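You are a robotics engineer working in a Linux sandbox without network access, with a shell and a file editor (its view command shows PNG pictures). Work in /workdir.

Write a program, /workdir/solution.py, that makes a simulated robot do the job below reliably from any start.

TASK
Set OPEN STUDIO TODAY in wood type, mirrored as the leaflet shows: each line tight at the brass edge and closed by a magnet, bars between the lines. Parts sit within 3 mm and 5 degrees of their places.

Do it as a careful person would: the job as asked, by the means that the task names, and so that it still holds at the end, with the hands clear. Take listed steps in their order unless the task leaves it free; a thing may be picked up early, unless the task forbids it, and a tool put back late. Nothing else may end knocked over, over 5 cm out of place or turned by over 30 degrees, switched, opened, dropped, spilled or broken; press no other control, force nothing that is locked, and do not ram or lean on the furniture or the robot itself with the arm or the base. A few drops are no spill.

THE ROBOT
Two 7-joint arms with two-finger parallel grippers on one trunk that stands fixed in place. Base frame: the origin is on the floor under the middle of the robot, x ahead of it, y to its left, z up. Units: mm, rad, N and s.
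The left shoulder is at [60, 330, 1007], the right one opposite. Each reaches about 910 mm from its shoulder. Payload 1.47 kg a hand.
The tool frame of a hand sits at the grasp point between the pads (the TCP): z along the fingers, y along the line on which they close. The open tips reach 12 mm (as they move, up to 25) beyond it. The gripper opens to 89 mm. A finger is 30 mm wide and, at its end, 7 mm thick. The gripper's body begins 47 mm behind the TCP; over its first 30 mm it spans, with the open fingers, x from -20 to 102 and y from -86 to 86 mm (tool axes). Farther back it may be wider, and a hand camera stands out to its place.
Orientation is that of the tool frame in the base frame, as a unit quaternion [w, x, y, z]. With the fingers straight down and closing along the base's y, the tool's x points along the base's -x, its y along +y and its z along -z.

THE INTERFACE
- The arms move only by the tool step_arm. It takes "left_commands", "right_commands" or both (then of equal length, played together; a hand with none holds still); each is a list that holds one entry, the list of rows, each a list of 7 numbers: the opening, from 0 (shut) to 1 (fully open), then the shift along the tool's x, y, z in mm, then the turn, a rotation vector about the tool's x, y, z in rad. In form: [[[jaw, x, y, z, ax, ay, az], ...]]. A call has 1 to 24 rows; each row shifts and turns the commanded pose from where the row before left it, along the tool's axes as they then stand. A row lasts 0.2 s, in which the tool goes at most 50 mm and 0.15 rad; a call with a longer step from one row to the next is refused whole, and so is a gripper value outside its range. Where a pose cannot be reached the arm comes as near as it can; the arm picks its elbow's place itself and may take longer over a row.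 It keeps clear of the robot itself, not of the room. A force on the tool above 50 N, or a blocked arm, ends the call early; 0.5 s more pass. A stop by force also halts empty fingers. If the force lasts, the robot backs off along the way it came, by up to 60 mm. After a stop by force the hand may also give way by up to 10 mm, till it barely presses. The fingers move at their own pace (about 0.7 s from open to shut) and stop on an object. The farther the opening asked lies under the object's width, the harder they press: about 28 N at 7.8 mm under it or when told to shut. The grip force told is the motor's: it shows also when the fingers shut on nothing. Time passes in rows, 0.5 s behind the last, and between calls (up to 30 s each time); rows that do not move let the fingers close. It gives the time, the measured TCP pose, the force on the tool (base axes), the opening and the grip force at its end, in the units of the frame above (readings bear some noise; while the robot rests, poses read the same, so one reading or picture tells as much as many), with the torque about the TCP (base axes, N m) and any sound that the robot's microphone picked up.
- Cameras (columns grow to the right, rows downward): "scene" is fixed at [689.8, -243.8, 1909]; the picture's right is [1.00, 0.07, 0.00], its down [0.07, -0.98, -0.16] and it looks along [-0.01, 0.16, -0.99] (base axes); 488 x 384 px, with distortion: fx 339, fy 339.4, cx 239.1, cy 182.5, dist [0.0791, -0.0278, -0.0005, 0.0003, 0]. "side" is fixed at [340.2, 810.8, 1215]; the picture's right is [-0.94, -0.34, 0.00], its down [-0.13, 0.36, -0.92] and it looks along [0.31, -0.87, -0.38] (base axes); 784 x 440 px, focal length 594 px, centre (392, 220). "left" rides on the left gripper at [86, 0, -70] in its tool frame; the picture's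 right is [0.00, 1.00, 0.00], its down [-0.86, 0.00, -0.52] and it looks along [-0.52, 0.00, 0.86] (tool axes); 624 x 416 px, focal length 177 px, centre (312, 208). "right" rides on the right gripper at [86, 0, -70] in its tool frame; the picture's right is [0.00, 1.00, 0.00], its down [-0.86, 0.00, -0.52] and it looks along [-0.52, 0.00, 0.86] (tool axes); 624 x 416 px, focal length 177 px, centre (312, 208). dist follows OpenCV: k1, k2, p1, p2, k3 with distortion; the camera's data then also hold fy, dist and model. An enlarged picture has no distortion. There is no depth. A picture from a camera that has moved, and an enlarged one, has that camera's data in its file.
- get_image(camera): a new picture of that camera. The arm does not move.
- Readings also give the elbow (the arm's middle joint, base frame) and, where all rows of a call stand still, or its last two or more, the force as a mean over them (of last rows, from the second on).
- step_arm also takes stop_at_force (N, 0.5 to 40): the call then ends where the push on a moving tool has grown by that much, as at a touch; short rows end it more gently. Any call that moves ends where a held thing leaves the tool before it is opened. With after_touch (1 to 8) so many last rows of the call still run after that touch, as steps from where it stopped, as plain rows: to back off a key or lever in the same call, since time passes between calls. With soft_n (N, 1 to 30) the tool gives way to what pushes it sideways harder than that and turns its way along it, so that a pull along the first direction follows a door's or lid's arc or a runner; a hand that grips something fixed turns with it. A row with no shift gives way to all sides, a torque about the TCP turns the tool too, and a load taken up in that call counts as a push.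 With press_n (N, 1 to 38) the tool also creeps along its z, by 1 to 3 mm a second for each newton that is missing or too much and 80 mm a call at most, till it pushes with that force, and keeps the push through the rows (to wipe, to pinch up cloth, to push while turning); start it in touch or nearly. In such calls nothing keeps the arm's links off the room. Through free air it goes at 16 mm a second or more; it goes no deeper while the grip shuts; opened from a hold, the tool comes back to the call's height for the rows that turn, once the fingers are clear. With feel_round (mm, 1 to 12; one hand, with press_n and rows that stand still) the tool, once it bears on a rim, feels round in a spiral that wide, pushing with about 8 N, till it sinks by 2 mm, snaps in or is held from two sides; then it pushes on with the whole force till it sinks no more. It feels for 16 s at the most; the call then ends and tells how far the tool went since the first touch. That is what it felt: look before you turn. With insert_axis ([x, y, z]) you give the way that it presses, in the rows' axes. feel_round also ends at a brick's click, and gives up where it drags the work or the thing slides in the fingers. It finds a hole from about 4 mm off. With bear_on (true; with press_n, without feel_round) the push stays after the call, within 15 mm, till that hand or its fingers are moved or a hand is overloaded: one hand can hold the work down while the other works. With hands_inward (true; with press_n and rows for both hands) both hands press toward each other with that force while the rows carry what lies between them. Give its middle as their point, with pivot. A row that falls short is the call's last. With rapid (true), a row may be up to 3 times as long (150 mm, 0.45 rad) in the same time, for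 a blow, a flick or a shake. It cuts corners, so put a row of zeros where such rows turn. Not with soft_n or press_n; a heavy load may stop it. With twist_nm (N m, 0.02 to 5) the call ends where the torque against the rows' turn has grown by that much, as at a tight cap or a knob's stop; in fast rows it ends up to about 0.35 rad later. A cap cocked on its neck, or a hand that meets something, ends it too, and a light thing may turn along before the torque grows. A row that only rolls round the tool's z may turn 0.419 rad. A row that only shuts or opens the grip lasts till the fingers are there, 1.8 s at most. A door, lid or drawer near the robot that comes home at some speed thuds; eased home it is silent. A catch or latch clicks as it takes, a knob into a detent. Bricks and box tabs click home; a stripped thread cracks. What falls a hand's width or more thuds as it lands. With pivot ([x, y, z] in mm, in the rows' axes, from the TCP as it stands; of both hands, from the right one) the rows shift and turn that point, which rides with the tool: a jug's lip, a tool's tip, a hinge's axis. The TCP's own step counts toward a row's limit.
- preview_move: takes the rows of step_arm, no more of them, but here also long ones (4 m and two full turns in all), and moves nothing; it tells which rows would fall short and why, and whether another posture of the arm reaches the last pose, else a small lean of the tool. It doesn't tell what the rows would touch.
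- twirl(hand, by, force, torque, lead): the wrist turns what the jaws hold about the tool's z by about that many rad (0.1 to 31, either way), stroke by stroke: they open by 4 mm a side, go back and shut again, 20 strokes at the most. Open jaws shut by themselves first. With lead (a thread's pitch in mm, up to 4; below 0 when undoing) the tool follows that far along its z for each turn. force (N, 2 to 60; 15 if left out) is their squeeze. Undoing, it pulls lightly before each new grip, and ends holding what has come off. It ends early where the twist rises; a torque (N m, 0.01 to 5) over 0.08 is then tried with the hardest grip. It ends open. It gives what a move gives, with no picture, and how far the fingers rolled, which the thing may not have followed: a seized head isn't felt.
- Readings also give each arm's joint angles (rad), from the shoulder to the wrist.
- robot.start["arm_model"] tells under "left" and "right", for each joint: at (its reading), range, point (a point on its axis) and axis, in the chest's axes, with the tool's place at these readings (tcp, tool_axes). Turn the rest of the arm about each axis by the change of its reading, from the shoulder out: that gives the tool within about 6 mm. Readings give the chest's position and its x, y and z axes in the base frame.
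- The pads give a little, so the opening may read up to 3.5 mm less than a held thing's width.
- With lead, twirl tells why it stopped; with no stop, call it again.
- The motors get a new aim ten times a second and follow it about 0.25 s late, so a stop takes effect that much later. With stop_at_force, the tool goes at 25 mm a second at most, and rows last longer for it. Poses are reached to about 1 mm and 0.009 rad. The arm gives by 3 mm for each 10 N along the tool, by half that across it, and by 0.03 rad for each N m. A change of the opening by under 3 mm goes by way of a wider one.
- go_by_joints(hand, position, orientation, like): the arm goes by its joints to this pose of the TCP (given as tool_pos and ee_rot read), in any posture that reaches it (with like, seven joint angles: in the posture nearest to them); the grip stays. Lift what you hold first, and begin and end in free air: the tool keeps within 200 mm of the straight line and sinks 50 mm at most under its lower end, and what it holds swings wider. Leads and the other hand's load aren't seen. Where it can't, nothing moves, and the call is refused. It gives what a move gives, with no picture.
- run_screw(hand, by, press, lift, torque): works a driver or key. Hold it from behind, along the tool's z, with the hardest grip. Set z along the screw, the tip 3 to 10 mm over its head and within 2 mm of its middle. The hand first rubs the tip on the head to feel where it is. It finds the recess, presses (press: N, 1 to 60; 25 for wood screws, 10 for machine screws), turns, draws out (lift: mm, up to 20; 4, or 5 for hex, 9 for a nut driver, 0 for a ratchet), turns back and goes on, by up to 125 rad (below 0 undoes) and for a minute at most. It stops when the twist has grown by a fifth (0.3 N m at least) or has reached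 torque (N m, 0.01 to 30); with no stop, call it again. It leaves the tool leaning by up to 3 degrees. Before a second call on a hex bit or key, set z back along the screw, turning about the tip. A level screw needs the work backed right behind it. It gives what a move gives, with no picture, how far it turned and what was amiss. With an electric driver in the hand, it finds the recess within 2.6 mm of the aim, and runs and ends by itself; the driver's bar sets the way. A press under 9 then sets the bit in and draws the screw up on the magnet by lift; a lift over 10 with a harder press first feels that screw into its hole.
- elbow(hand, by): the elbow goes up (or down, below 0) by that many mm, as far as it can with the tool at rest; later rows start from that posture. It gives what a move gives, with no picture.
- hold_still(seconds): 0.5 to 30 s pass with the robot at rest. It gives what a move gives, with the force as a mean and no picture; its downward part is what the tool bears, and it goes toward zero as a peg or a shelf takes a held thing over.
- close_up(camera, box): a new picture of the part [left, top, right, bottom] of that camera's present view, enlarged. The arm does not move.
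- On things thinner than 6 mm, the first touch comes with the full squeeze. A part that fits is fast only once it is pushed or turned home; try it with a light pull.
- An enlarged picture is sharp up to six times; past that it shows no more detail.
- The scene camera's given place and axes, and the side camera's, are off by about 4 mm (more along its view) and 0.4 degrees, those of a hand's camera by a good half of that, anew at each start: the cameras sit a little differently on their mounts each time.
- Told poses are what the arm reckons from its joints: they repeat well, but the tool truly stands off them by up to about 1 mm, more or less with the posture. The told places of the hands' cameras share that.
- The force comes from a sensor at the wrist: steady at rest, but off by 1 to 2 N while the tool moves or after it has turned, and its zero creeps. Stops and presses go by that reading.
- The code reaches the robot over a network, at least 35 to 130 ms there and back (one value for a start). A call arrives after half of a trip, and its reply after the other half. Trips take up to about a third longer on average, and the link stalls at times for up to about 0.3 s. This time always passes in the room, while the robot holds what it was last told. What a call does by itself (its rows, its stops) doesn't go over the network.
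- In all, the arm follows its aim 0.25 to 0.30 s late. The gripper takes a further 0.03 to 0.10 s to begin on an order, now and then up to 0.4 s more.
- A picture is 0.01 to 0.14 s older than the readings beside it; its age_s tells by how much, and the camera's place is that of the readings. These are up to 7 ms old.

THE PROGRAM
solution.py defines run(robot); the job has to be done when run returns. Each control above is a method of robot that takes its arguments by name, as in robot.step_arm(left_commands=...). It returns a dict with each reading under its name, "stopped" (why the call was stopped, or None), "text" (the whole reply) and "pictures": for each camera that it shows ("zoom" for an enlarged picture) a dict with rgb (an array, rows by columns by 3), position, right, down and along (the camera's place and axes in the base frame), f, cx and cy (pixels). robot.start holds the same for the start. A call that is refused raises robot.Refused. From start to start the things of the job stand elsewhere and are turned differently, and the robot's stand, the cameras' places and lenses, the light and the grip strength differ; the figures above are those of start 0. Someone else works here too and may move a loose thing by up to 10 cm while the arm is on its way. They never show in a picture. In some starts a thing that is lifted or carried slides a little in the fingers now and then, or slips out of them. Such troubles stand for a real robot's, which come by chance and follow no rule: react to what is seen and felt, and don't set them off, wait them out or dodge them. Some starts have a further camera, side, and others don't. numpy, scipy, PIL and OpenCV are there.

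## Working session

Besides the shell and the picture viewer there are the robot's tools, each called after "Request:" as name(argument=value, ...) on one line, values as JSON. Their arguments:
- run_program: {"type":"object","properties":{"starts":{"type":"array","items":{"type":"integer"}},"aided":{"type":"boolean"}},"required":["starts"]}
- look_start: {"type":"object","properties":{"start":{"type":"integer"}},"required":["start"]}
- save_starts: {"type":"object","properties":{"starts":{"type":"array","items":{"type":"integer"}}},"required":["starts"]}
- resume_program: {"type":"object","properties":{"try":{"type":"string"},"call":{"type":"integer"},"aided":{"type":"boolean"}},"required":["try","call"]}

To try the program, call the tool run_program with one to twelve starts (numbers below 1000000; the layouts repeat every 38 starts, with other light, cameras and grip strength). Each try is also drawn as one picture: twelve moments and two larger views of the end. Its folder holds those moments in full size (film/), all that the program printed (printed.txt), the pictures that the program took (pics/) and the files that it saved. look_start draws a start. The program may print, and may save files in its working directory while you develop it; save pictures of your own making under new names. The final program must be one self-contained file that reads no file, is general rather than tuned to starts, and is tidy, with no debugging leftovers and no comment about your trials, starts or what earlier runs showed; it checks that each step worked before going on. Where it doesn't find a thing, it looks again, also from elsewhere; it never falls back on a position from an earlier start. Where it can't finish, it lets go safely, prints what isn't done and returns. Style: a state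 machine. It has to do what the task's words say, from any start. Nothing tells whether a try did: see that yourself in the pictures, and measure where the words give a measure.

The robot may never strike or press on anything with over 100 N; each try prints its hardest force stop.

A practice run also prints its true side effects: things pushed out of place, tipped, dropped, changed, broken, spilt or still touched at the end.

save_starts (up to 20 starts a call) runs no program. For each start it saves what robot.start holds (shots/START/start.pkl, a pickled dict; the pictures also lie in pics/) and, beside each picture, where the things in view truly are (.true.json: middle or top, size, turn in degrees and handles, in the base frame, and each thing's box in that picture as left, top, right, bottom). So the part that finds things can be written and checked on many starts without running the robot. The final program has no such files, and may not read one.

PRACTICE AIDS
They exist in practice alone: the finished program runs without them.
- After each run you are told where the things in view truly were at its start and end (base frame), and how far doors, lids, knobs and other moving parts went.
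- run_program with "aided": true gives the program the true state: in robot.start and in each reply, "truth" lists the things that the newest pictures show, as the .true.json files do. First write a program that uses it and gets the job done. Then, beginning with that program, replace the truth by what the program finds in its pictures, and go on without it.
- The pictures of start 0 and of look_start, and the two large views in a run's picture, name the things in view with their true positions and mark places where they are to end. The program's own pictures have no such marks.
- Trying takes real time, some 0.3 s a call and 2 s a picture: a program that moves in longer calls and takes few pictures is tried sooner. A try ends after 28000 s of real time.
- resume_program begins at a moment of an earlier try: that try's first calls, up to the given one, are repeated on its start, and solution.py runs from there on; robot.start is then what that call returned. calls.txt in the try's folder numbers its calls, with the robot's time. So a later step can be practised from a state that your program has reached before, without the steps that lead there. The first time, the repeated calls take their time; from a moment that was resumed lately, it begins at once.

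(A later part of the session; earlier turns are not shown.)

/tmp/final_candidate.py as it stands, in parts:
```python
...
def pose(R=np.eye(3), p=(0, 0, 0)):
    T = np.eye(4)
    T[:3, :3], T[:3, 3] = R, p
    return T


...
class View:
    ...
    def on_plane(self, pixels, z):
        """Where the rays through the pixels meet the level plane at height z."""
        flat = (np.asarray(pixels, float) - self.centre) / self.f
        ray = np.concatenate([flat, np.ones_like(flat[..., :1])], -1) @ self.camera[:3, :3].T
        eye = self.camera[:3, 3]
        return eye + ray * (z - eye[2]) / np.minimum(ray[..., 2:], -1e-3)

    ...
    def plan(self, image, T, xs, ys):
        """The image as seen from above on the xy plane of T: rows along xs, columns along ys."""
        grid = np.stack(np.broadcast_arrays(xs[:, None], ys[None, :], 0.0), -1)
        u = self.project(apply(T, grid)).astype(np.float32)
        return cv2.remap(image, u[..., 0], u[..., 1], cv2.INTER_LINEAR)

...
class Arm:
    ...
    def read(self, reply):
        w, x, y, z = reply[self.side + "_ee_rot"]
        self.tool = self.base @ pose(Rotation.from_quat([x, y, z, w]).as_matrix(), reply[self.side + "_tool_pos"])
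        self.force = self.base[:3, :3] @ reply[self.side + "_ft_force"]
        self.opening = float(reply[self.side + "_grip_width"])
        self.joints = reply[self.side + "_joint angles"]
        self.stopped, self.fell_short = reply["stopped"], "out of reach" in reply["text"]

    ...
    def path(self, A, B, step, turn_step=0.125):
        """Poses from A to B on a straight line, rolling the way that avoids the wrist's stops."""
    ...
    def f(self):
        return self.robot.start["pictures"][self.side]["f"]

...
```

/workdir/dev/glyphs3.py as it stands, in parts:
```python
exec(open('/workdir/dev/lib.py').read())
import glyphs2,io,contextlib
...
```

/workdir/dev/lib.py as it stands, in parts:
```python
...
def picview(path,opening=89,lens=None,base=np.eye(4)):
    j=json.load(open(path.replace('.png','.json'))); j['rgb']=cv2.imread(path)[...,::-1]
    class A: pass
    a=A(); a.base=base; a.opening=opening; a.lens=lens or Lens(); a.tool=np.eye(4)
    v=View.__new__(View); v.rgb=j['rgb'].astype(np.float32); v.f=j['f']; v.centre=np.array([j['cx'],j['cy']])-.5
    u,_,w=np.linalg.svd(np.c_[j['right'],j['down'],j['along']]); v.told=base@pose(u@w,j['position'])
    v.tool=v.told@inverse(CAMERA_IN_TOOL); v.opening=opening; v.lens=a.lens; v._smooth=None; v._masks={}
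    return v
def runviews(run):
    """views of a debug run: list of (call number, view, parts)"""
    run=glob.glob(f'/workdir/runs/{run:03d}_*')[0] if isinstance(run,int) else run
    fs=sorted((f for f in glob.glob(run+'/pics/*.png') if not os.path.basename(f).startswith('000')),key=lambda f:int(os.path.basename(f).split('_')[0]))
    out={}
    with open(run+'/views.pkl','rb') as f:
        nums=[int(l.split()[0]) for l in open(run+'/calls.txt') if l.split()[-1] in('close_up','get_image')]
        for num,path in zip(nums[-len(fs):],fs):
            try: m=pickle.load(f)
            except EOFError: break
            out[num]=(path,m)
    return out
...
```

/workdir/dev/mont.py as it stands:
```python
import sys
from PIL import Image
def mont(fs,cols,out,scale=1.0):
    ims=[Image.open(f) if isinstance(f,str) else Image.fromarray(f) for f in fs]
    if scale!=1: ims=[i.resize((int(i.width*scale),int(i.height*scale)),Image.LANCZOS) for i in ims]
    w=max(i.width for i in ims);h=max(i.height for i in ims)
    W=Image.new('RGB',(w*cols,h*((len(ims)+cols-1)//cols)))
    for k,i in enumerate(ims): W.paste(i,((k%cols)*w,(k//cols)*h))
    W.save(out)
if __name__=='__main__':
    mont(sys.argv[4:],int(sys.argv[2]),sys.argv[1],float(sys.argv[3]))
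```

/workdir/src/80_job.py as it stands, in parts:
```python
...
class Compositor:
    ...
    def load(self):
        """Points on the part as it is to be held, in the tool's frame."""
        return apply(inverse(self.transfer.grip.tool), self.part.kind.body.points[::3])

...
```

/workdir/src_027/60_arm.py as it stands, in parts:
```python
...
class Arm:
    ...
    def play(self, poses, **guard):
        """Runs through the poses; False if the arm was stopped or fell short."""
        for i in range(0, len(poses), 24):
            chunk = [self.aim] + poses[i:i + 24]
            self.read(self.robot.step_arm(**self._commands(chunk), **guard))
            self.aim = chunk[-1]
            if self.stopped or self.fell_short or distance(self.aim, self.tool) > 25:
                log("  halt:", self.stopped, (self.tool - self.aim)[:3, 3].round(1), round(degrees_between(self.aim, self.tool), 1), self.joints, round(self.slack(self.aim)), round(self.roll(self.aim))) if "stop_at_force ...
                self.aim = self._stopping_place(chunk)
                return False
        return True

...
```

Request:
run_program(starts=[85,86,87,88,89,90,91,92,93,94,95,96])

```text
start 85: the program ran to its end; ended at 946 s after 647 calls; force stops 0; side effects: none; picture: runs/030_start85/film.png
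truly, at the start (base frame, mm): spacing bar middle [677.0, -152.0, 764.0], turned 0.0 degrees; spacing bar middle [677.0, 142.0, 764.0], turned 0.0 degrees; letter o block middle [568.0, 393.0, 762.0], turned 173.0 degrees; letter p block middle [580.0, -260.0, 770.0], turned -110.0 degrees; letter e block middle [576.0, 220.0, 770.0], turned 37.0 degrees; letter n block middle [671.0, -253.0, 770.0], turned 115.0 degrees; red block magnet middle [761.0, 389.0, 761.0], turned 52.0 degrees; letter s block middle [716.0, -395.0, 762.0], turned 134.0 degrees; letter t block middle [643.0, 297.0, 770.0], turned 120.0 degrees; letter u block middle [806.0, -213.0, 766.0], turned -120.0 degrees; letter d block middle [734.0, 333.0, 770.0], turned -164.0 degrees; letter i block middle [848.0, -62.0, 762.0], turned 83.0 degrees; letter o block middle [666.0, 242.0, 770.0], turned 101.0 degrees; red block magnet middle [749.0, -326.0, 769.0], turned -90.0 degrees; letter t block middle [690.0, 192.0, 770.0], turned 167.0 degrees; letter o block middle [761.0, -461.0, 762.0], turned 165.0 degrees
truly, at the end (base frame, mm): spacing bar middle [706.0, -5.0, 768.0], turned 90.0 degrees; spacing bar middle [647.0, -5.0, 768.0], turned 90.0 degrees; letter o block middle [618.0, -64.0, 774.0], turned -90.0 degrees; letter p block middle [736.0, -60.0, 774.0], turned -90.0 degrees; letter e block middle [736.0, -39.0, 774.0], turned -90.0 degrees; letter n block middle [735.0, -15.0, 774.0], turned -90.0 degrees; red block magnet middle [736.0, 11.0, 773.0], turned -90.0 degrees; letter s block middle [677.0, -87.0, 774.0], turned -90.0 degrees; letter t block middle [677.0, -66.0, 774.0], turned -90.0 degrees; letter u block middle [677.0, -42.0, 774.0], turned -90.0 degrees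; letter d block middle [618.0, -39.0, 774.0], turned -90.0 degrees; letter i block middle [677.0, 3.0, 774.0], turned -90.0 degrees; letter o block middle [676.0, 23.0, 774.0], turned -90.0 degrees; red block magnet middle [618.0, 39.0, 773.0], turned 90.0 degrees; letter t block middle [618.0, -88.0, 774.0], turned -90.0 degrees; letter o block middle [736.0, -85.0, 774.0], turned -90.0 degrees
Trying again for the T of TODAY: the part is not where it was.
All three lines are set and closed.

start 86: the program ran to its end; ended at 860 s after 604 calls; force stops 0; side effects: none; picture: runs/030_start86/film.png
truly, at the start (base frame, mm): spacing bar middle [527.0, -202.0, 764.0], turned 0.0 degrees; spacing bar middle [527.0, 92.0, 764.0], turned 0.0 degrees; letter o block middle [456.0, 325.0, 766.0], turned -168.0 degrees; letter p block middle [537.0, -273.0, 770.0], turned 172.0 degrees; letter e block middle [513.0, 196.0, 770.0], turned -69.0 degrees; letter n block middle [610.0, -502.0, 762.0], turned -35.0 degrees; red block magnet middle [601.0, 207.0, 769.0], turned -173.0 degrees; letter s block middle [705.0, -134.0, 762.0], turned -36.0 degrees; letter t block middle [599.0, 148.0, 770.0], turned -90.0 degrees; letter u block middle [438.0, -326.0, 770.0], turned 103.0 degrees; letter d block middle [455.0, 266.0, 770.0], turned -90.0 degrees; letter i block middle [681.0, -68.0, 762.0], turned 140.0 degrees; letter o block middle [440.0, 194.0, 770.0], turned 18.0 degrees; red block magnet middle [599.0, -376.0, 769.0], turned -90.0 degrees; letter t block middle [538.0, 137.0, 770.0], turned 53.0 degrees; letter o block middle [476.0, -253.0, 770.0], turned -128.0 degrees
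truly, at the end (base frame, mm): spacing bar middle [557.0, -55.0, 768.0], turned 90.0 degrees; spacing bar middle [498.0, -56.0, 768.0], turned 90.0 degrees; letter o block middle [469.0, -114.0, 774.0], turned 90.0 degrees; letter p block middle [586.0, -110.0, 774.0], turned -90.0 degrees; letter e block middle [586.0, -89.0, 774.0], turned -90.0 degrees; letter n block middle [586.0, -65.0, 774.0], turned 90.0 degrees; red block magnet middle [469.0, -11.0, 773.0], turned 90.0 degrees; letter s block middle [528.0, -137.0, 774.0], turned -90.0 degrees; letter t block middle [527.0, -115.0, 774.0], turned -90.0 degrees; letter u block middle [527.0, -91.0, 774.0], turned -90.0 degrees; letter d block middle [469.0, -89.0, 774.0], turned -90.0 degrees; letter i block middle [527.0, -46.0, 774.0], turned -90.0 degrees; letter o block middle [586.0, -135.0, 774.0], turned -90.0 degrees; red block magnet middle [585.0, -39.0, 773.0], turned 90.0 degrees; letter t block middle [468.0, -138.0, 774.0], turned -90.0 degrees; letter o block middle [527.0, -27.0, 774.0], turned 90.0 degrees
Trying again for the magnet of OPEN: the part left the fingers.
All three lines are set and closed.

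start 87: the program ran to its end; ended at 850 s after 580 calls; force stops 0; side effects: none; picture: runs/030_start87/film.png
truly, at the start (base frame, mm): spacing bar middle [577.0, -252.0, 764.0], turned 0.0 degrees; spacing bar middle [577.0, 42.0, 764.0], turned 0.0 degrees; letter o block middle [636.0, 278.0, 762.0], turned 178.0 degrees; letter p block middle [490.0, -508.0, 762.0], turned -110.0 degrees; letter e block middle [552.0, 292.0, 762.0], turned 114.0 degrees; letter n block middle [570.0, -362.0, 770.0], turned 107.0 degrees; red block magnet middle [649.0, 216.0, 769.0], turned -90.0 degrees; letter s block middle [587.0, -502.0, 762.0], turned 88.0 degrees; letter t block middle [649.0, 98.0, 770.0], turned -90.0 degrees; letter u block middle [497.0, -297.0, 770.0], turned -31.0 degrees; letter d block middle [503.0, 159.0, 770.0], turned -95.0 degrees; letter i block middle [688.0, -493.0, 762.0], turned 120.0 degrees; letter o block middle [492.0, 282.0, 762.0], turned 99.0 degrees; red block magnet middle [667.0, -437.0, 769.0], turned 110.0 degrees; letter t block middle [554.0, 229.0, 770.0], turned -7.0 degrees; letter o block middle [640.0, -346.0, 770.0], turned 131.0 degrees
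truly, at the end (base frame, mm): spacing bar middle [607.0, -106.0, 768.0], turned 90.0 degrees; spacing bar middle [547.0, -106.0, 768.0], turned 90.0 degrees; letter o block middle [577.0, -77.0, 774.0], turned 90.0 degrees; letter p block middle [636.0, -161.0, 774.0], turned -90.0 degrees; letter e block middle [636.0, -139.0, 774.0], turned -90.0 degrees; letter n block middle [636.0, -115.0, 774.0], turned -90.0 degrees; red block magnet middle [577.0, -52.0, 773.0], turned 90.0 degrees; letter s block middle [577.0, -187.0, 774.0], turned -90.0 degrees; letter t block middle [518.0, -188.0, 774.0], turned -90.0 degrees; letter u block middle [577.0, -142.0, 774.0], turned -90.0 degrees; letter d block middle [518.0, -139.0, 774.0], turned -90.0 degrees; letter i block middle [577.0, -97.0, 774.0], turned -90.0 degrees; letter o block middle [518.0, -164.0, 774.0], turned -90.0 degrees; red block magnet middle [636.0, -89.0, 773.0], turned -90.0 degrees; letter t block middle [577.0, -166.0, 774.0], turned -90.0 degrees; letter o block middle [636.0, -185.0, 774.0], turned -90.0 degrees
Trying again for a bar: the fingers met something.
All three lines are set and closed.

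start 88: the program ran to its end; ended at 899 s after 619 calls; force stops 0; side effects: none; picture: runs/030_start88/film.png
truly, at the start (base frame, mm): spacing bar middle [627.0, -102.0, 764.0], turned 0.0 degrees; spacing bar middle [627.0, 192.0, 764.0], turned 0.0 degrees; letter o block middle [594.0, 437.0, 762.0], turned -174.0 degrees; letter p block middle [637.0, -394.0, 762.0], turned 141.0 degrees; letter e block middle [525.0, 278.0, 770.0], turned 88.0 degrees; letter n block middle [598.0, -225.0, 770.0], turned 165.0 degrees; red block magnet middle [702.0, 383.0, 769.0], turned -178.0 degrees; letter s block middle [549.0, -365.0, 762.0], turned -84.0 degrees; letter t block middle [620.0, 336.0, 770.0], turned 105.0 degrees; letter u block middle [696.0, -348.0, 762.0], turned -23.0 degrees; letter d block middle [629.0, 284.0, 770.0], turned 150.0 degrees; letter i block middle [710.0, -175.0, 770.0], turned -173.0 degrees; letter o block middle [523.0, 419.0, 766.0], turned 81.0 degrees; red block magnet middle [699.0, -276.0, 769.0], turned -90.0 degrees; letter t block middle [656.0, 466.0, 762.0], turned 17.0 degrees; letter o block middle [802.0, 15.0, 762.0], turned -95.0 degrees
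truly, at the end (base frame, mm): spacing bar middle [657.0, 45.0, 768.0], turned 90.0 degrees; spacing bar middle [598.0, 44.0, 768.0], turned 90.0 degrees; letter o block middle [686.0, -35.0, 774.0], turned 90.0 degrees; letter p block middle [686.0, -11.0, 774.0], turned -90.0 degrees; letter e block middle [686.0, 11.0, 774.0], turned -90.0 degrees; letter n block middle [686.0, 35.0, 774.0], turned 90.0 degrees; red block magnet middle [686.0, 61.0, 773.0], turned 90.0 degrees; letter s block middle [627.0, -37.0, 774.0], turned -90.0 degrees; letter t block middle [627.0, -16.0, 774.0], turned -90.0 degrees; letter u block middle [627.0, 8.0, 774.0], turned -90.0 degrees; letter d block middle [568.0, 11.0, 774.0], turned -90.0 degrees; letter i block middle [627.0, 53.0, 774.0], turned 90.0 degrees; letter o block middle [627.0, 73.0, 774.0], turned -90.0 degrees; red block magnet middle [627.0, 98.0, 773.0], turned 90.0 degrees; letter t block middle [568.0, -38.0, 774.0], turned -90.0 degrees; letter o block middle [568.0, -14.0, 774.0], turned 90.0 degrees
Trying again for the O of TODAY: the grip was not the part's width.
All three lines are set and closed.

start 89: the program ran to its end; ended at 1032 s after 710 calls; force stops 0; side effects: none; picture: runs/030_start89/film.png
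truly, at the start (base frame, mm): spacing bar middle [577.0, -202.0, 764.0], turned 0.0 degrees; spacing bar middle [577.0, 92.0, 764.0], turned 0.0 degrees; letter o block middle [577.0, 207.0, 770.0], turned -90.0 degrees; letter p block middle [497.0, -447.0, 762.0], turned -10.0 degrees; letter e block middle [660.0, 252.0, 770.0], turned -124.0 degrees; letter n block middle [475.0, -353.0, 770.0], turned -36.0 degrees; red block magnet middle [645.0, 354.0, 761.0], turned 11.0 degrees; letter s block middle [752.0, -272.0, 762.0], turned 110.0 degrees; letter t block middle [519.0, 338.0, 762.0], turned 158.0 degrees; letter u block middle [553.0, -453.0, 762.0], turned 131.0 degrees; letter d block middle [505.0, 266.0, 770.0], turned -90.0 degrees; letter i block middle [686.0, -271.0, 770.0], turned -88.0 degrees; letter o block middle [505.0, 207.0, 770.0], turned -90.0 degrees; red block magnet middle [649.0, -376.0, 769.0], turned -90.0 degrees; letter t block middle [577.0, 148.0, 770.0], turned -90.0 degrees; letter o block middle [615.0, -439.0, 762.0], turned -167.0 degrees
truly, at the end (base frame, mm): spacing bar middle [607.0, -55.0, 768.0], turned 90.0 degrees; spacing bar middle [548.0, -55.0, 768.0], turned 90.0 degrees; letter o block middle [519.0, -115.0, 774.0], turned 90.0 degrees; letter p block middle [636.0, -111.0, 774.0], turned -90.0 degrees; letter e block middle [636.0, -89.0, 774.0], turned -90.0 degrees; letter n block middle [636.0, -65.0, 774.0], turned -90.0 degrees; red block magnet middle [576.0, -3.0, 773.0], turned 90.0 degrees; letter s block middle [578.0, -137.0, 774.0], turned -90.0 degrees; letter t block middle [577.0, -116.0, 774.0], turned -90.0 degrees; letter u block middle [577.0, -92.0, 774.0], turned -90.0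 degrees; letter d block middle [577.0, -66.0, 774.0], turned -90.0 degrees; letter i block middle [578.0, -47.0, 774.0], turned 90.0 degrees; letter o block middle [577.0, -27.0, 774.0], turned 90.0 degrees; red block magnet middle [634.0, -39.0, 773.0], turned 90.0 degrees; letter t block middle [518.0, -138.0, 774.0], turned -90.0 degrees; letter o block middle [636.0, -135.0, 774.0], turned 90.0 degrees
Trying again for a bar: the part is not where it was.
Trying again for the N of OPEN: the part left the fingers.
Trying again for the magnet of OPEN: the part left the fingers.
Trying again for the magnet of OPEN: the part left the fingers.
Trying again for the magnet of STUDIO: the part left the fingers.
Trying again for the D of TODAY: the part left the fingers.
All three lines are set and closed.

start 90: the program ran to its end; ended at 1045 s after 696 calls; force stops 0; side effects: none; picture: runs/030_start90/film.png
truly, at the start (base frame, mm): spacing bar middle [677.0, -152.0, 764.0], turned 0.0 degrees; spacing bar middle [677.0, 142.0, 764.0], turned 0.0 degrees; letter o block middle [589.0, 389.0, 762.0], turned 69.0 degrees; letter p block middle [758.0, -267.0, 770.0], turned -141.0 degrees; letter e block middle [616.0, 190.0, 770.0], turned -6.0 degrees; letter n block middle [625.0, -278.0, 770.0], turned 55.0 degrees; red block magnet middle [749.0, 316.0, 769.0], turned -90.0 degrees; letter s block middle [858.0, -430.0, 762.0], turned -2.0 degrees; letter t block middle [740.0, 354.0, 770.0], turned 89.0 degrees; letter u block middle [702.0, -204.0, 770.0], turned -70.0 degrees; letter d block middle [600.0, 257.0, 770.0], turned 17.0 degrees; letter i block middle [832.0, -117.0, 762.0], turned -49.0 degrees; letter o block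 middle [658.0, 206.0, 770.0], turned -170.0 degrees; red block magnet middle [749.0, -326.0, 769.0], turned -90.0 degrees; letter t block middle [676.0, 388.0, 760.0], turned 48.0 degrees; letter o block middle [685.0, -429.0, 762.0], turned 174.0 degrees
truly, at the end (base frame, mm): spacing bar middle [648.0, -5.0, 768.0], turned 90.0 degrees; spacing bar middle [707.0, -6.0, 768.0], turned -90.0 degrees; letter o block middle [618.0, -64.0, 774.0], turned -90.0 degrees; letter p block middle [736.0, -61.0, 774.0], turned -90.0 degrees; letter e block middle [736.0, -39.0, 774.0], turned -90.0 degrees; letter n block middle [736.0, -15.0, 774.0], turned -90.0 degrees; red block magnet middle [737.0, 11.0, 773.0], turned -90.0 degrees; letter s block middle [677.0, -87.0, 774.0], turned -90.0 degrees; letter t block middle [677.0, -66.0, 774.0], turned -90.0 degrees; letter u block middle [677.0, -42.0, 774.0], turned -90.0 degrees; letter d block middle [618.0, -39.0, 774.0], turned -90.0 degrees; letter i block middle [678.0, 3.0, 774.0], turned 90.0 degrees; letter o block middle [677.0, 23.0, 774.0], turned 90.0 degrees; red block magnet middle [618.0, 39.0, 773.0], turned 90.0 degrees; letter t block middle [618.0, -87.0, 774.0], turned -90.0 degrees; letter o block middle [736.0, -85.0, 774.0], turned 90.0 degrees
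Trying again for a bar: the part left the fingers.
Trying again for the magnet of TODAY: the part left the fingers.
All three lines are set and closed.

start 91: the program ran to its end; ended at 952 s after 649 calls; force stops 0; side effects: none; picture: runs/030_start91/film.png
truly, at the start (base frame, mm): spacing bar middle [627.0, -252.0, 764.0], turned 0.0 degrees; spacing bar middle [627.0, 42.0, 764.0], turned 0.0 degrees; letter o block middle [786.0, -121.0, 762.0], turned -120.0 degrees; letter p block middle [746.0, -352.0, 768.0], turned 88.0 degrees; letter e block middle [538.0, 224.0, 770.0], turned -70.0 degrees; letter n block middle [544.0, -502.0, 762.0], turned 40.0 degrees; red block magnet middle [691.0, 229.0, 769.0], turned 115.0 degrees; letter s block middle [808.0, -209.0, 762.0], turned 105.0 degrees; letter t block middle [718.0, 111.0, 770.0], turned 168.0 degrees; letter u block middle [555.0, -308.0, 770.0], turned -90.0 degrees; letter d block middle [621.0, 172.0, 770.0], turned 120.0 degrees; letter i block middle [577.0, -370.0, 770.0], turned 128.0 degrees; letter o block middle [695.0, 292.0, 762.0], turned 56.0 degrees; red block magnet middle [699.0, -426.0, 769.0], turned -90.0 degrees; letter t block middle [557.0, 319.0, 762.0], turned -44.0 degrees; letter o block middle [794.0, -402.0, 762.0], turned 76.0 degrees
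truly, at the end (base frame, mm): spacing bar middle [657.0, -106.0, 768.0], turned 90.0 degrees; spacing bar middle [598.0, -106.0, 768.0], turned 90.0 degrees; letter o block middle [686.0, -185.0, 774.0], turned 90.0 degrees; letter p block middle [686.0, -161.0, 774.0], turned -90.0 degrees; letter e block middle [686.0, -139.0, 774.0], turned -90.0 degrees; letter n block middle [686.0, -115.0, 774.0], turned -90.0 degrees; red block magnet middle [627.0, -52.0, 773.0], turned -90.0 degrees; letter s block middle [628.0, -187.0, 774.0], turned -90.0 degrees; letter t block middle [568.0, -188.0, 774.0], turned -90.0 degrees; letter u block middle [627.0, -142.0, 774.0], turned -90.0 degrees; letter d block middle [568.0, -139.0, 774.0], turned -90.0 degrees; letter i block middle [627.0, -97.0, 774.0], turned -90.0 degrees; letter o block middle [627.0, -77.0, 774.0], turned -90.0 degrees; red block magnet middle [568.0, -61.0, 773.0], turned 90.0 degrees; letter t block middle [628.0, -166.0, 774.0], turned -90.0 degrees; letter o block middle [569.0, -164.0, 774.0], turned -90.0 degrees
Trying again for the T of TODAY: the part left the fingers.
Trying again for the Y of TODAY: the part is not where it was.
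All three lines are set and closed.

start 92: the program ran to its end; ended at 1093 s after 740 calls; force stops 0; side effects: none; picture: runs/030_start92/film.png
truly, at the start (base frame, mm): spacing bar middle [677.0, -152.0, 764.0], turned 0.0 degrees; spacing bar middle [677.0, 142.0, 764.0], turned 0.0 degrees; letter o block middle [700.0, 254.0, 770.0], turned -115.0 degrees; letter p block middle [859.0, -157.0, 762.0], turned -161.0 degrees; letter e block middle [584.0, 198.0, 770.0], turned 41.0 degrees; letter n block middle [633.0, -456.0, 762.0], turned 66.0 degrees; red block magnet middle [749.0, 316.0, 769.0], turned -90.0 degrees; letter s block middle [659.0, -206.0, 770.0], turned 157.0 degrees; letter t block middle [696.0, 327.0, 770.0], turned 149.0 degrees; letter u block middle [848.0, -278.0, 762.0], turned 12.0 degrees; letter d block middle [683.0, 191.0, 770.0], turned -63.0 degrees; letter i block middle [848.0, -72.0, 762.0], turned 81.0 degrees; letter o block middle [620.0, 299.0, 770.0], turned -141.0 degrees; red block magnet middle [749.0, -326.0, 769.0], turned -90.0 degrees; letter t block middle [747.0, 200.0, 770.0], turned -75.0 degrees; letter o block middle [845.0, -343.0, 762.0], turned -103.0 degrees
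truly, at the end (base frame, mm): spacing bar middle [707.0, -5.0, 768.0], turned 90.0 degrees; spacing bar middle [648.0, -5.0, 768.0], turned -90.0 degrees; letter o block middle [736.0, -84.0, 774.0], turned -90.0 degrees; letter p block middle [737.0, -59.0, 774.0], turned -90.0 degrees; letter e block middle [736.0, -38.0, 774.0], turned -90.0 degrees; letter n block middle [736.0, -14.0, 774.0], turned -90.0 degrees; red block magnet middle [735.0, 12.0, 773.0], turned 90.0 degrees; letter s block middle [678.0, -86.0, 774.0], turned -90.0 degrees; letter t block middle [678.0, -65.0, 774.0], turned -90.0 degrees; letter u block middle [677.0, -41.0, 774.0], turned -90.0 degrees; letter d block middle [678.0, -15.0, 774.0], turned -90.0 degrees; letter i block middle [678.0, 4.0, 774.0], turned -90.0 degrees; letter o block middle [678.0, 24.0, 774.0], turned 90.0 degrees; red block magnet middle [617.0, 39.0, 773.0], turned 90.0 degrees; letter t block middle [619.0, -87.0, 774.0], turned -90.0 degrees; letter o block middle [618.0, -64.0, 774.0], turned 90.0 degrees
Trying again for the magnet of STUDIO: the part left the fingers.
Trying again for the magnet of TODAY: the part left the fingers.
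Trying again for the magnet of TODAY: the part left the fingers.
All three lines are set and closed.

start 93: the program ran to its end; ended at 873 s after 609 calls; force stops 0; side effects: none; picture: runs/030_start93/film.png
truly, at the start (base frame, mm): spacing bar middle [627.0, -252.0, 764.0], turned 0.0 degrees; spacing bar middle [627.0, 42.0, 764.0], turned 0.0 degrees; letter o block middle [629.0, 233.0, 770.0], turned -154.0 degrees; letter p block middle [700.0, -514.0, 762.0], turned 178.0 degrees; letter e block middle [588.0, 88.0, 770.0], turned -32.0 degrees; letter n block middle [555.0, -367.0, 770.0], turned -90.0 degrees; red block magnet middle [710.0, 212.0, 769.0], turned -125.0 degrees; letter s block middle [769.0, -210.0, 761.0], turned 169.0 degrees; letter t block middle [772.0, -143.0, 762.0], turned 55.0 degrees; letter u block middle [709.0, -345.0, 770.0], turned -51.0 degrees; letter d block middle [573.0, 271.0, 762.0], turned -79.0 degrees; letter i block middle [780.0, -402.0, 762.0], turned -180.0 degrees; letter o block middle [710.0, 102.0, 770.0], turned 167.0 degrees; red block magnet middle [699.0, -426.0, 769.0], turned -90.0 degrees; letter t block middle [522.0, 207.0, 770.0], turned 154.0 degrees; letter o block middle [613.0, -303.0, 770.0], turned 179.0 degrees
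truly, at the end (base frame, mm): spacing bar middle [597.0, -105.0, 768.0], turned 90.0 degrees; spacing bar middle [656.0, -106.0, 768.0], turned 90.0 degrees; letter o block middle [627.0, -77.0, 774.0], turned 90.0 degrees; letter p block middle [686.0, -160.0, 774.0], turned -90.0 degrees; letter e block middle [686.0, -139.0, 774.0], turned -90.0 degrees; letter n block middle [686.0, -115.0, 774.0], turned 90.0 degrees; red block magnet middle [626.0, -52.0, 773.0], turned 90.0 degrees; letter s block middle [627.0, -187.0, 774.0], turned -90.0 degrees; letter t block middle [627.0, -166.0, 774.0], turned -90.0 degrees; letter u block middle [627.0, -142.0, 774.0], turned -90.0 degrees; letter d block middle [568.0, -139.0, 774.0], turned -90.0 degrees; letter i block middle [627.0, -97.0, 774.0], turned 90.0 degrees; letter o block middle [569.0, -164.0, 774.0], turned 90.0 degrees; red block magnet middle [685.0, -89.0, 773.0], turned 90.0 degrees; letter t block middle [568.0, -188.0, 774.0], turned -90.0 degrees; letter o block middle [686.0, -185.0, 774.0], turned 90.0 degrees
All three lines are set and closed.

start 94: the program ran to its end; ended at 1019 s after 670 calls; force stops 0; side effects: none; picture: runs/030_start94/film.png
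truly, at the start (base frame, mm): spacing bar middle [577.0, -252.0, 764.0], turned 0.0 degrees; spacing bar middle [577.0, 42.0, 764.0], turned 0.0 degrees; letter o block middle [503.0, 300.0, 762.0], turned -41.0 degrees; letter p block middle [738.0, -357.0, 762.0], turned 16.0 degrees; letter e block middle [505.0, 98.0, 770.0], turned -90.0 degrees; letter n block middle [487.0, -481.0, 766.0], turned -58.0 degrees; red block magnet middle [649.0, 216.0, 769.0], turned -90.0 degrees; letter s block middle [520.0, -342.0, 770.0], turned 48.0 degrees; letter t block middle [649.0, 98.0, 770.0], turned -90.0 degrees; letter u block middle [575.0, -542.0, 762.0], turned -86.0 degrees; letter d block middle [490.0, 152.0, 770.0], turned 15.0 degrees; letter i block middle [737.0, -466.0, 762.0], turned 143.0 degrees; letter o block middle [596.0, 321.0, 762.0], turned 11.0 degrees; red block magnet middle [668.0, -449.0, 769.0], turned -150.0 degrees; letter t block middle [758.0, -173.0, 762.0], turned -53.0 degrees; letter o block middle [633.0, -381.0, 770.0], turned 155.0 degrees
truly, at the end (base frame, mm): spacing bar middle [607.0, -106.0, 768.0], turned 90.0 degrees; spacing bar middle [548.0, -105.0, 768.0], turned 90.0 degrees; letter o block middle [578.0, -77.0, 774.0], turned 90.0 degrees; letter p block middle [636.0, -160.0, 774.0], turned -90.0 degrees; letter e block middle [636.0, -139.0, 774.0], turned -90.0 degrees; letter n block middle [636.0, -115.0, 774.0], turned 90.0 degrees; red block magnet middle [577.0, -52.0, 773.0], turned 90.0 degrees; letter s block middle [577.0, -187.0, 774.0], turned -90.0 degrees; letter t block middle [518.0, -188.0, 774.0], turned -90.0 degrees; letter u block middle [577.0, -142.0, 774.0], turned -90.0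 degrees; letter d block middle [577.0, -116.0, 774.0], turned -90.0 degrees; letter i block middle [577.0, -97.0, 774.0], turned 90.0 degrees; letter o block middle [518.0, -164.0, 774.0], turned -90.0 degrees; red block magnet middle [517.0, -61.0, 773.0], turned 90.0 degrees; letter t block middle [577.0, -166.0, 774.0], turned -90.0 degrees; letter o block middle [636.0, -185.0, 774.0], turned -90.0 degrees
Trying again for the P of OPEN: the grip was not the part's width.
All three lines are set and closed.

start 95: the program ran to its end; ended at 858 s after 579 calls; force stops 0; side effects: none; picture: runs/030_start95/film.png
truly, at the start (base frame, mm): spacing bar middle [677.0, -252.0, 764.0], turned 0.0 degrees; spacing bar middle [677.0, 42.0, 764.0], turned 0.0 degrees; letter o block middle [698.0, 86.0, 770.0], turned 52.0 degrees; letter p block middle [591.0, -374.0, 770.0], turned -143.0 degrees; letter e block middle [607.0, 110.0, 770.0], turned -87.0 degrees; letter n block middle [613.0, -483.0, 766.0], turned -20.0 degrees; red block magnet middle [749.0, 216.0, 769.0], turned -90.0 degrees; letter s block middle [766.0, -494.0, 762.0], turned 94.0 degrees; letter t block middle [591.0, 203.0, 770.0], turned -110.0 degrees; letter u block middle [838.0, -281.0, 762.0], turned 42.0 degrees; letter d block middle [655.0, 219.0, 770.0], turned -179.0 degrees; letter i block middle [828.0, -157.0, 762.0], turned 25.0 degrees; letter o block middle [605.0, 157.0, 770.0], turned -90.0 degrees; red block magnet middle [749.0, -426.0, 769.0], turned -90.0 degrees; letter t block middle [748.0, 271.0, 766.0], turned -26.0 degrees; letter o block middle [777.0, -358.0, 770.0], turned -33.0 degrees
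truly, at the end (base frame, mm): spacing bar middle [707.0, -106.0, 768.0], turned 90.0 degrees; spacing bar middle [649.0, -105.0, 768.0], turned 90.0 degrees; letter o block middle [619.0, -164.0, 774.0], turned -90.0 degrees; letter p block middle [737.0, -160.0, 774.0], turned -90.0 degrees; letter e block middle [737.0, -139.0, 774.0], turned -90.0 degrees; letter n block middle [737.0, -115.0, 774.0], turned 90.0 degrees; red block magnet middle [619.0, -60.0, 773.0], turned -90.0 degrees; letter s block middle [678.0, -187.0, 774.0], turned -90.0 degrees; letter t block middle [678.0, -165.0, 774.0], turned -90.0 degrees; letter u block middle [678.0, -141.0, 774.0], turned -90.0 degrees; letter d block middle [619.0, -138.0, 774.0], turned -90.0 degrees; letter i block middle [678.0, -96.0, 774.0], turned -90.0 degrees; letter o block middle [678.0, -77.0, 774.0], turned 90.0 degrees; red block magnet middle [677.0, -52.0, 773.0], turned -90.0 degrees; letter t block middle [619.0, -187.0, 774.0], turned -90.0 degrees; letter o block middle [737.0, -185.0, 774.0], turned 90.0 degrees
All three lines are set and closed.

start 96: the program ran to its end; ended at 907 s after 620 calls; force stops 0; side effects: none; picture: runs/030_start96/film.png
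truly, at the start (base frame, mm): spacing bar middle [577.0, -302.0, 764.0], turned 0.0 degrees; spacing bar middle [577.0, -8.0, 764.0], turned 0.0 degrees; letter o block middle [656.0, 224.0, 766.0], turned -151.0 degrees; letter p block middle [747.0, -194.0, 762.0], turned 57.0 degrees; letter e block middle [532.0, 40.0, 770.0], turned 10.0 degrees; letter n block middle [602.0, -607.0, 762.0], turned -56.0 degrees; red block magnet middle [649.0, 166.0, 769.0], turned -90.0 degrees; letter s block middle [494.0, -536.0, 761.0], turned -89.0 degrees; letter t block middle [649.0, 48.0, 770.0], turned -90.0 degrees; letter u block middle [754.0, -257.0, 762.0], turned -30.0 degrees; letter d block middle [586.0, 233.0, 762.0], turned 34.0 degrees; letter i block middle [467.0, -386.0, 770.0], turned -5.0 degrees; letter o block middle [505.0, 107.0, 770.0], turned -90.0 degrees; red block magnet middle [649.0, -476.0, 769.0], turned -90.0 degrees; letter t block middle [490.0, 224.0, 766.0], turned 149.0 degrees; letter o block middle [731.0, -368.0, 762.0], turned 17.0 degrees
truly, at the end (base frame, mm): spacing bar middle [548.0, -156.0, 768.0], turned 90.0 degrees; spacing bar middle [607.0, -155.0, 768.0], turned 90.0 degrees; letter o block middle [519.0, -214.0, 774.0], turned 90.0 degrees; letter p block middle [636.0, -210.0, 774.0], turned -90.0 degrees; letter e block middle [636.0, -189.0, 774.0], turned -90.0 degrees; letter n block middle [636.0, -165.0, 774.0], turned 90.0 degrees; red block magnet middle [520.0, -111.0, 773.0], turned 90.0 degrees; letter s block middle [577.0, -237.0, 774.0], turned -90.0 degrees; letter t block middle [577.0, -215.0, 774.0], turned -90.0 degrees; letter u block middle [578.0, -191.0, 774.0], turned -90.0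 degrees; letter d block middle [519.0, -188.0, 774.0], turned -90.0 degrees; letter i block middle [578.0, -146.0, 774.0], turned -90.0 degrees; letter o block middle [577.0, -127.0, 774.0], turned 90.0 degrees; red block magnet middle [636.0, -139.0, 773.0], turned 90.0 degrees; letter t block middle [519.0, -237.0, 774.0], turned -90.0 degrees; letter o block middle [636.0, -235.0, 774.0], turned -90.0 degrees
All three lines are set and closed.
```

```bash
cd /workdir; ls runs/030_start85; python - <<'EOF'
exec(open('/workdir/dev/lib.py').read())
import glob,json
ims=[]
for k in range(85,97):
    fs=sorted((f for f in glob.glob(f'/workdir/runs/030_start{k}/pics/*zoom*.png')),key=lambda f:int(os.path.basename(f).split('_')[0]))
    # the widest of the last close-ups, seen from above on the plane of the type's faces
    best=min(fs[-6:],key=lambda f:json.load(open(f.replace('.png','.json')))['f'])
    v=picview(best); c=v.on_plane(np.array(v.rgb.shape[1::-1])/2,775.)
    xs=np.arange(115,-115,-.62); ys=np.arange(125,-125,-.62)
    im=v.plan(v.rgb,pose(p=(c[0],c[1],785)),xs,ys).astype(np.uint8).copy()
    cv2.putText(im,str(k),(4,18),0,.6,(255,255,0),2); ims.append(im)
mont(ims,4,'/workdir/pics/end030.png')
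EOF
```

```text
calls.txt
film
film.png
pics
printed.txt
solution.py
```

View /workdir/pics/end030.png

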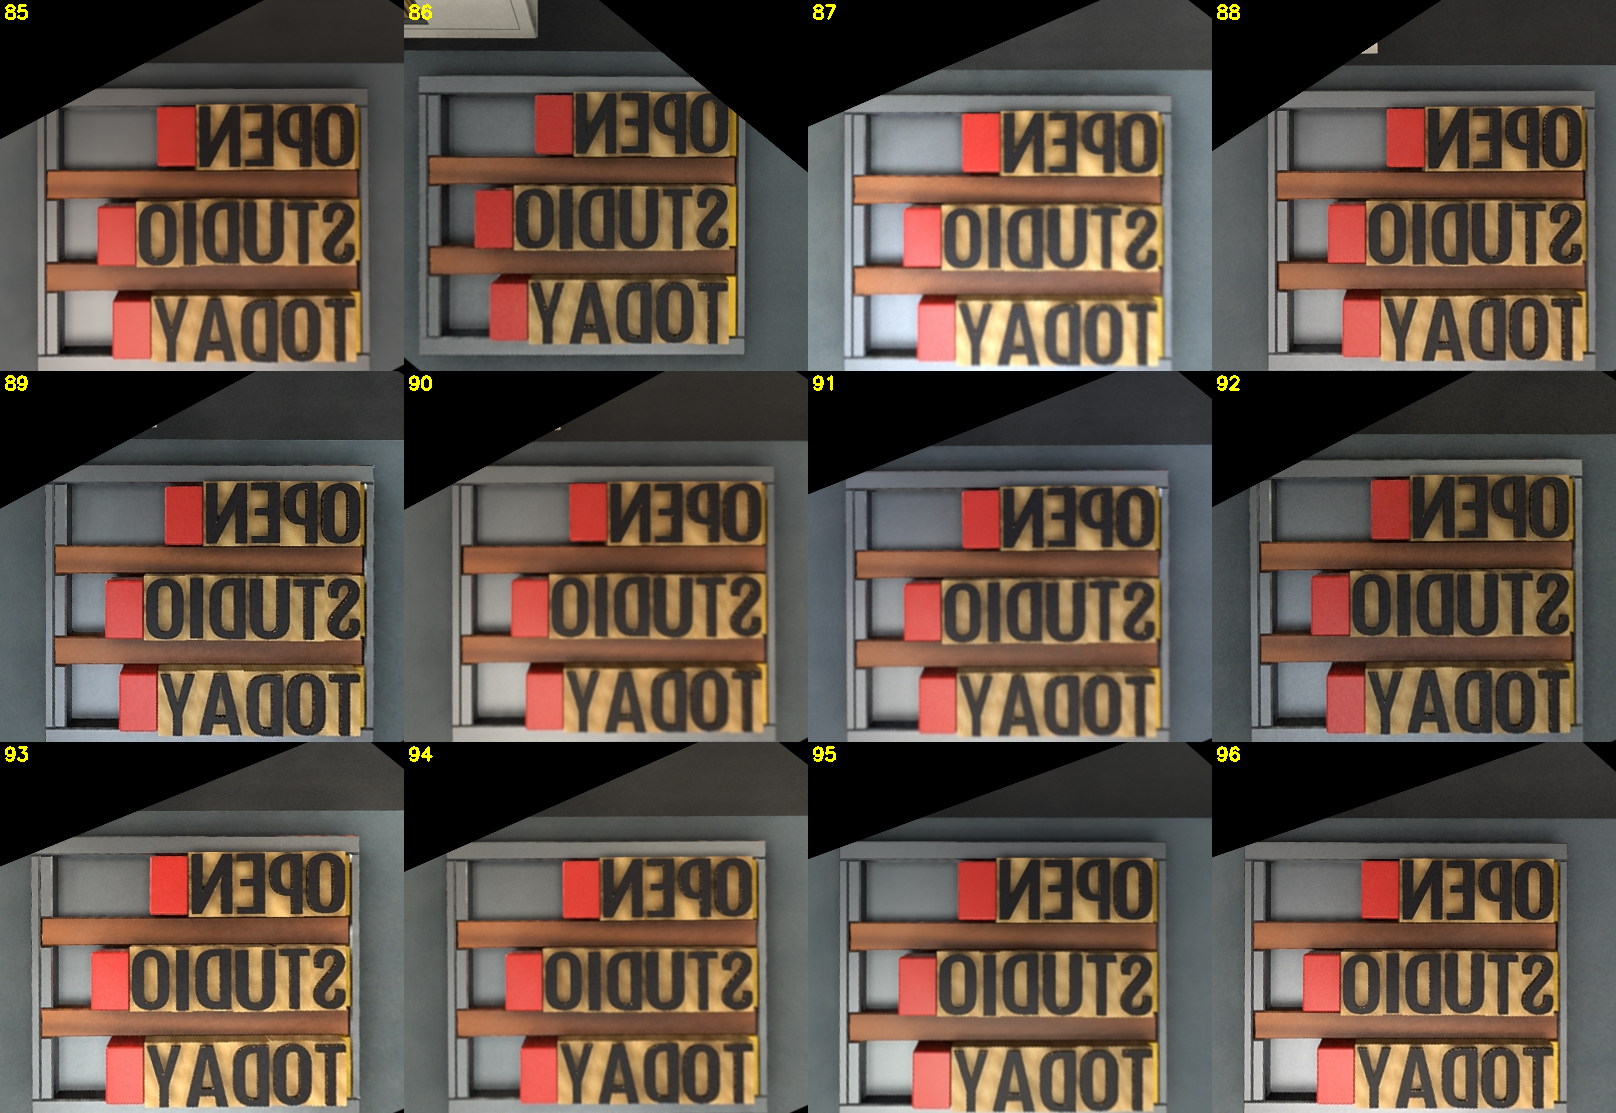

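```bash
cd /workdir; for k in 87 88 94; do echo == $k; cat runs/030_start$k/printed.txt; done; awk '{printf "%s:%s ", $1, substr($4,1,4)}' runs/030_start87/calls.txt | cut -c600-1500; echo; ls runs/030_start87/pics | grep png | sed -n 30,60p | tr '\n' ' '; python - <<'EOF'
import glob,os
for k in (87,88,94):
    L=[l.split() for l in open(f'/workdir/runs/030_start{k}/calls.txt')]
    print(k,[int(l[0]) for l in L if l[-1]=='get_image'])
EOF
```

```text
== 87
Trying again for a bar: the fingers met something.
All three lines are set and closed.
== 88
Trying again for the O of TODAY: the grip was not the part's width.
All three lines are set and closed.
== 94
Trying again for the P of OPEN: the grip was not the part's width.
All three lines are set and closed.
77:clos 78:prev 79:step 80:get_ 81:clos 82:clos 83:clos 84:prev 85:step 86:clos 87:step 88:step 89:step 90:step 91:prev 92:step 93:clos 94:clos 95:clos 96:step 97:step 98:step 99:step 100:step 101:step 102:step 103:clos 104:prev 105:step 106:clos 107:step 108:step 109:step 110:prev 111:step 112:clos 113:clos 114:prev 115:step 116:get_ 117:clos 118:clos 119:clos 120:prev 121:step 122:clos 123:step 124:step 125:step 126:step 127:prev 128:step 129:clos 130:clos 131:clos 132:step 133:step 134:step 135:step 136:step 137:step 138:step 139:clos 140:prev 141:step 142:clos 143:step 144:step 145:step 146:step 147:prev 148:step 149:clos 150:clos 151:clos 152:step 153:step 154:step 155:step 156:step 157:step 158:step 159:step 160:step 161:clos 162:prev 163:step 164:clos 165:step 166:step 167:step 168:step 169:prev 170:step 171:clos 172:clos 173:clos 174:step 175:step 176:step 177:step 178:step 179:st

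083_zoom.png 089_right.png 090_zoom.png 091_zoom.png 092_zoom.png 093_zoom.png 094_zoom.png 095_zoom.png 096_zoom.png 099_right.png 100_zoom.png 101_zoom.png 103_zoom.png 106_zoom.png 114_zoom.png 115_zoom.png 116_zoom.png 125_zoom.png 129_zoom.png 136_zoom.png 137_zoom.png 140_right.png 141_zoom.png 142_zoom.png 143_zoom.png 146_zoom.png 154_zoom.png 155_zoom.png 156_zoom.png 165_zoom.png 169_zoom.png 87 [47, 52, 62, 70, 80, 116]
88 [45, 48, 58, 66, 75, 472]
94 [48, 53, 61, 68, 79, 172, 545]
```

```bash
cd /workdir; python - <<'EOF'
exec(open('/workdir/dev/lib.py').read())
import glob
ims=[]
for k,g in ((87,116),(88,472),(94,172)):
    run=f'/workdir/runs/030_start{k}'
    fs=sorted((f for f in glob.glob(run+'/pics/*.png') if not os.path.basename(f).startswith('000')),key=lambda f:int(os.path.basename(f).split('_')[0]))
    calls=[l.split() for l in open(run+'/calls.txt')]
    nums=[int(l[0]) for l in calls if l[-1] in('close_up','get_image')]
    P=dict(zip(nums,fs)); i=nums.index(g)
    print(k,len(nums),len(fs),[(l[0],l[-1][:4]) for l in calls[g-14:g+8]])
    pick={87:[106,116,122],88:None,94:None}[k]
    if pick is None:
        hov=max(n for n in nums if n<g and all(calls[n+j][-1]=='step_arm' for j in range(3)))
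        nxt=min(n for n in nums if n>g and all(calls[n+j][-1]=='step_arm' for j in range(3)))
        pick=[hov,g,nxt]
    for n in pick:
        im=cv2.resize(cv2.imread(P[n])[...,::-1],None,fx=.8,fy=.8,interpolation=cv2.INTER_AREA).copy(); cv2.putText(im,f'{k} call {n}',(4,18),0,.6,(255,255,0),2); ims.append(im)
mont(ims,3,'/workdir/pics/a.png')
EOF
```

```text
87 143 143 [('103', 'clos'), ('104', 'prev'), ('105', 'step'), ('106', 'clos'), ('107', 'step'), ('108', 'step'), ('109', 'step'), ('110', 'prev'), ('111', 'step'), ('112', 'clos'), ('113', 'clos'), ('114', 'prev'), ('115', 'step'), ('116', 'get_'), ('117', 'clos'), ('118', 'clos'), ('119', 'clos'), ('120', 'prev'), ('121', 'step'), ('122', 'clos'), ('123', 'step'), ('124', 'step')]
88 146 146 [('459', 'step'), ('460', 'step'), ('461', 'step'), ('462', 'step'), ('463', 'prev'), ('464', 'step'), ('465', 'clos'), ('466', 'clos'), ('467', 'clos'), ('468', 'clos'), ('469', 'clos'), ('470', 'prev'), ('471', 'step'), ('472', 'get_'), ('473', 'clos'), ('474', 'prev'), ('475', 'step'), ('476', 'clos'), ('477', 'step'), ('478', 'step'), ('479', 'step'), ('480', 'step')]
94 159 159 [('159', 'step'), ('160', 'step'), ('161', 'clos'), ('162', 'prev'), ('163', 'step'), ('164', 'clos'), ('165', 'step'), ('166', 'step'), ('167', 'step'), ('168', 'step'), ('169', 'step'), ('170', 'prev'), ('171', 'step'), ('172', 'get_'), ('173', 'clos'), ('174', 'clos'), ('175', 'clos'), ('176', 'prev'), ('177', 'step'), ('178', 'clos'), ('179', 'step'), ('180', 'step')]
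```

View /workdir/pics/a.png

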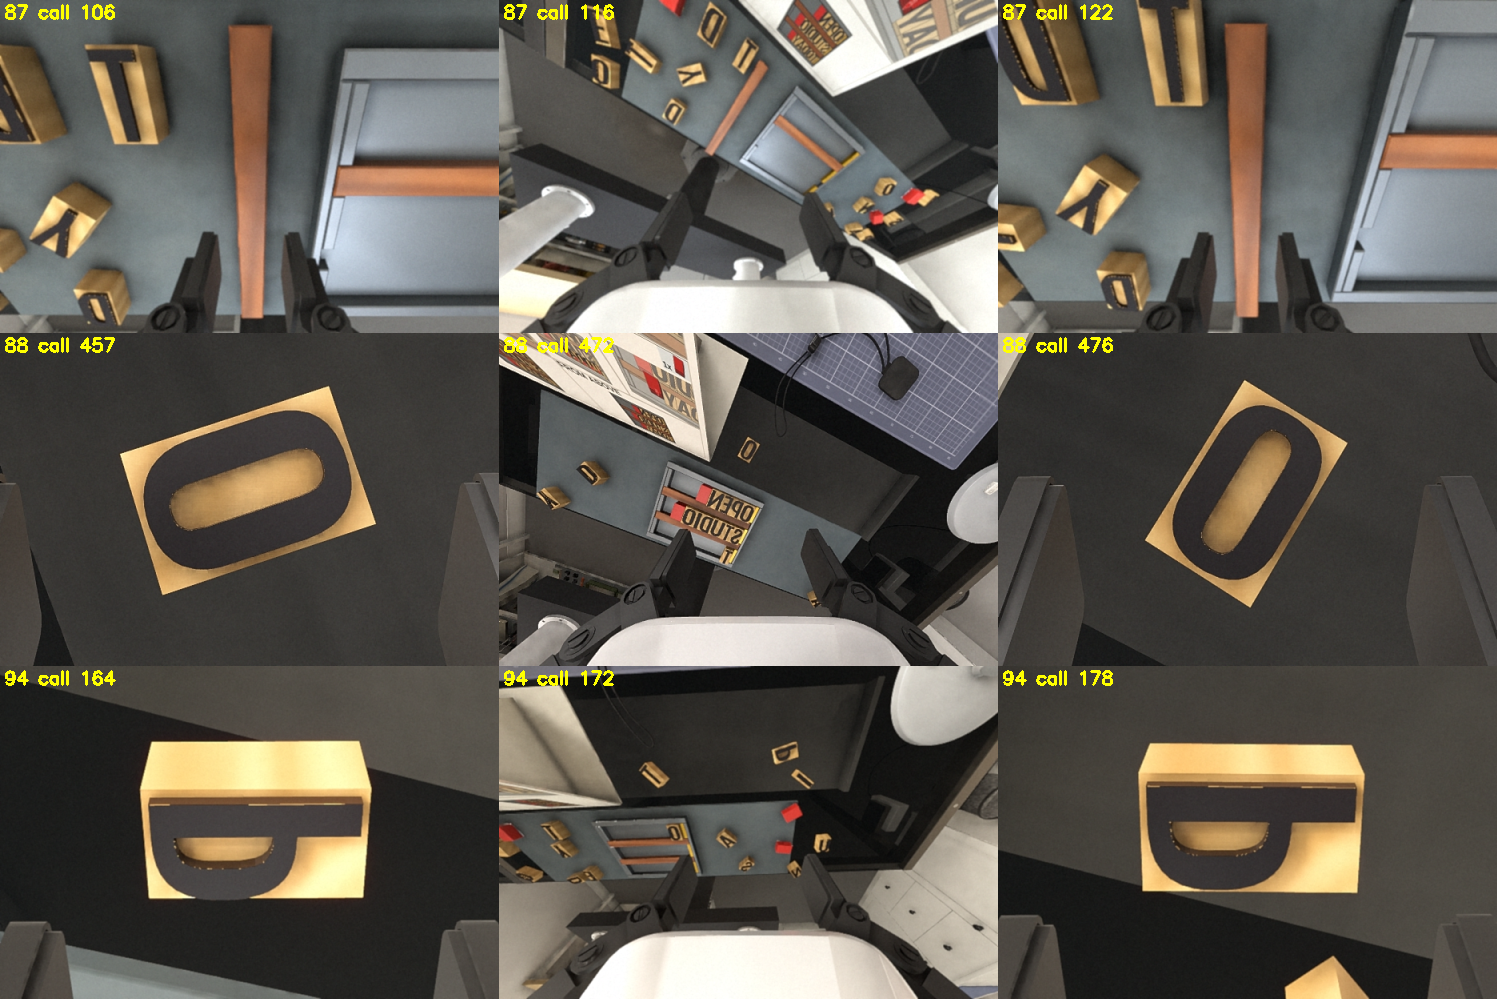

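```bash
cd /workdir; md5sum solution.py runs/030_start96/solution.py; grep -c "DBG" solution.py; cat runs/030_start*/printed.txt | sed 's/Trying again for [^:]*: //' | sort | uniq -c; grep -l "left the fingers" runs/030_start*/printed.txt | wc -l
```

```text
4eec2b511cd988d03e2c396a3f0d4840  solution.py
4eec2b511cd988d03e2c396a3f0d4840  runs/030_start96/solution.py
0
     12 All three lines are set and closed.
      1 the fingers met something.
      2 the grip was not the part's width.
      3 the part is not where it was.
     12 the part left the fingers.
5
```

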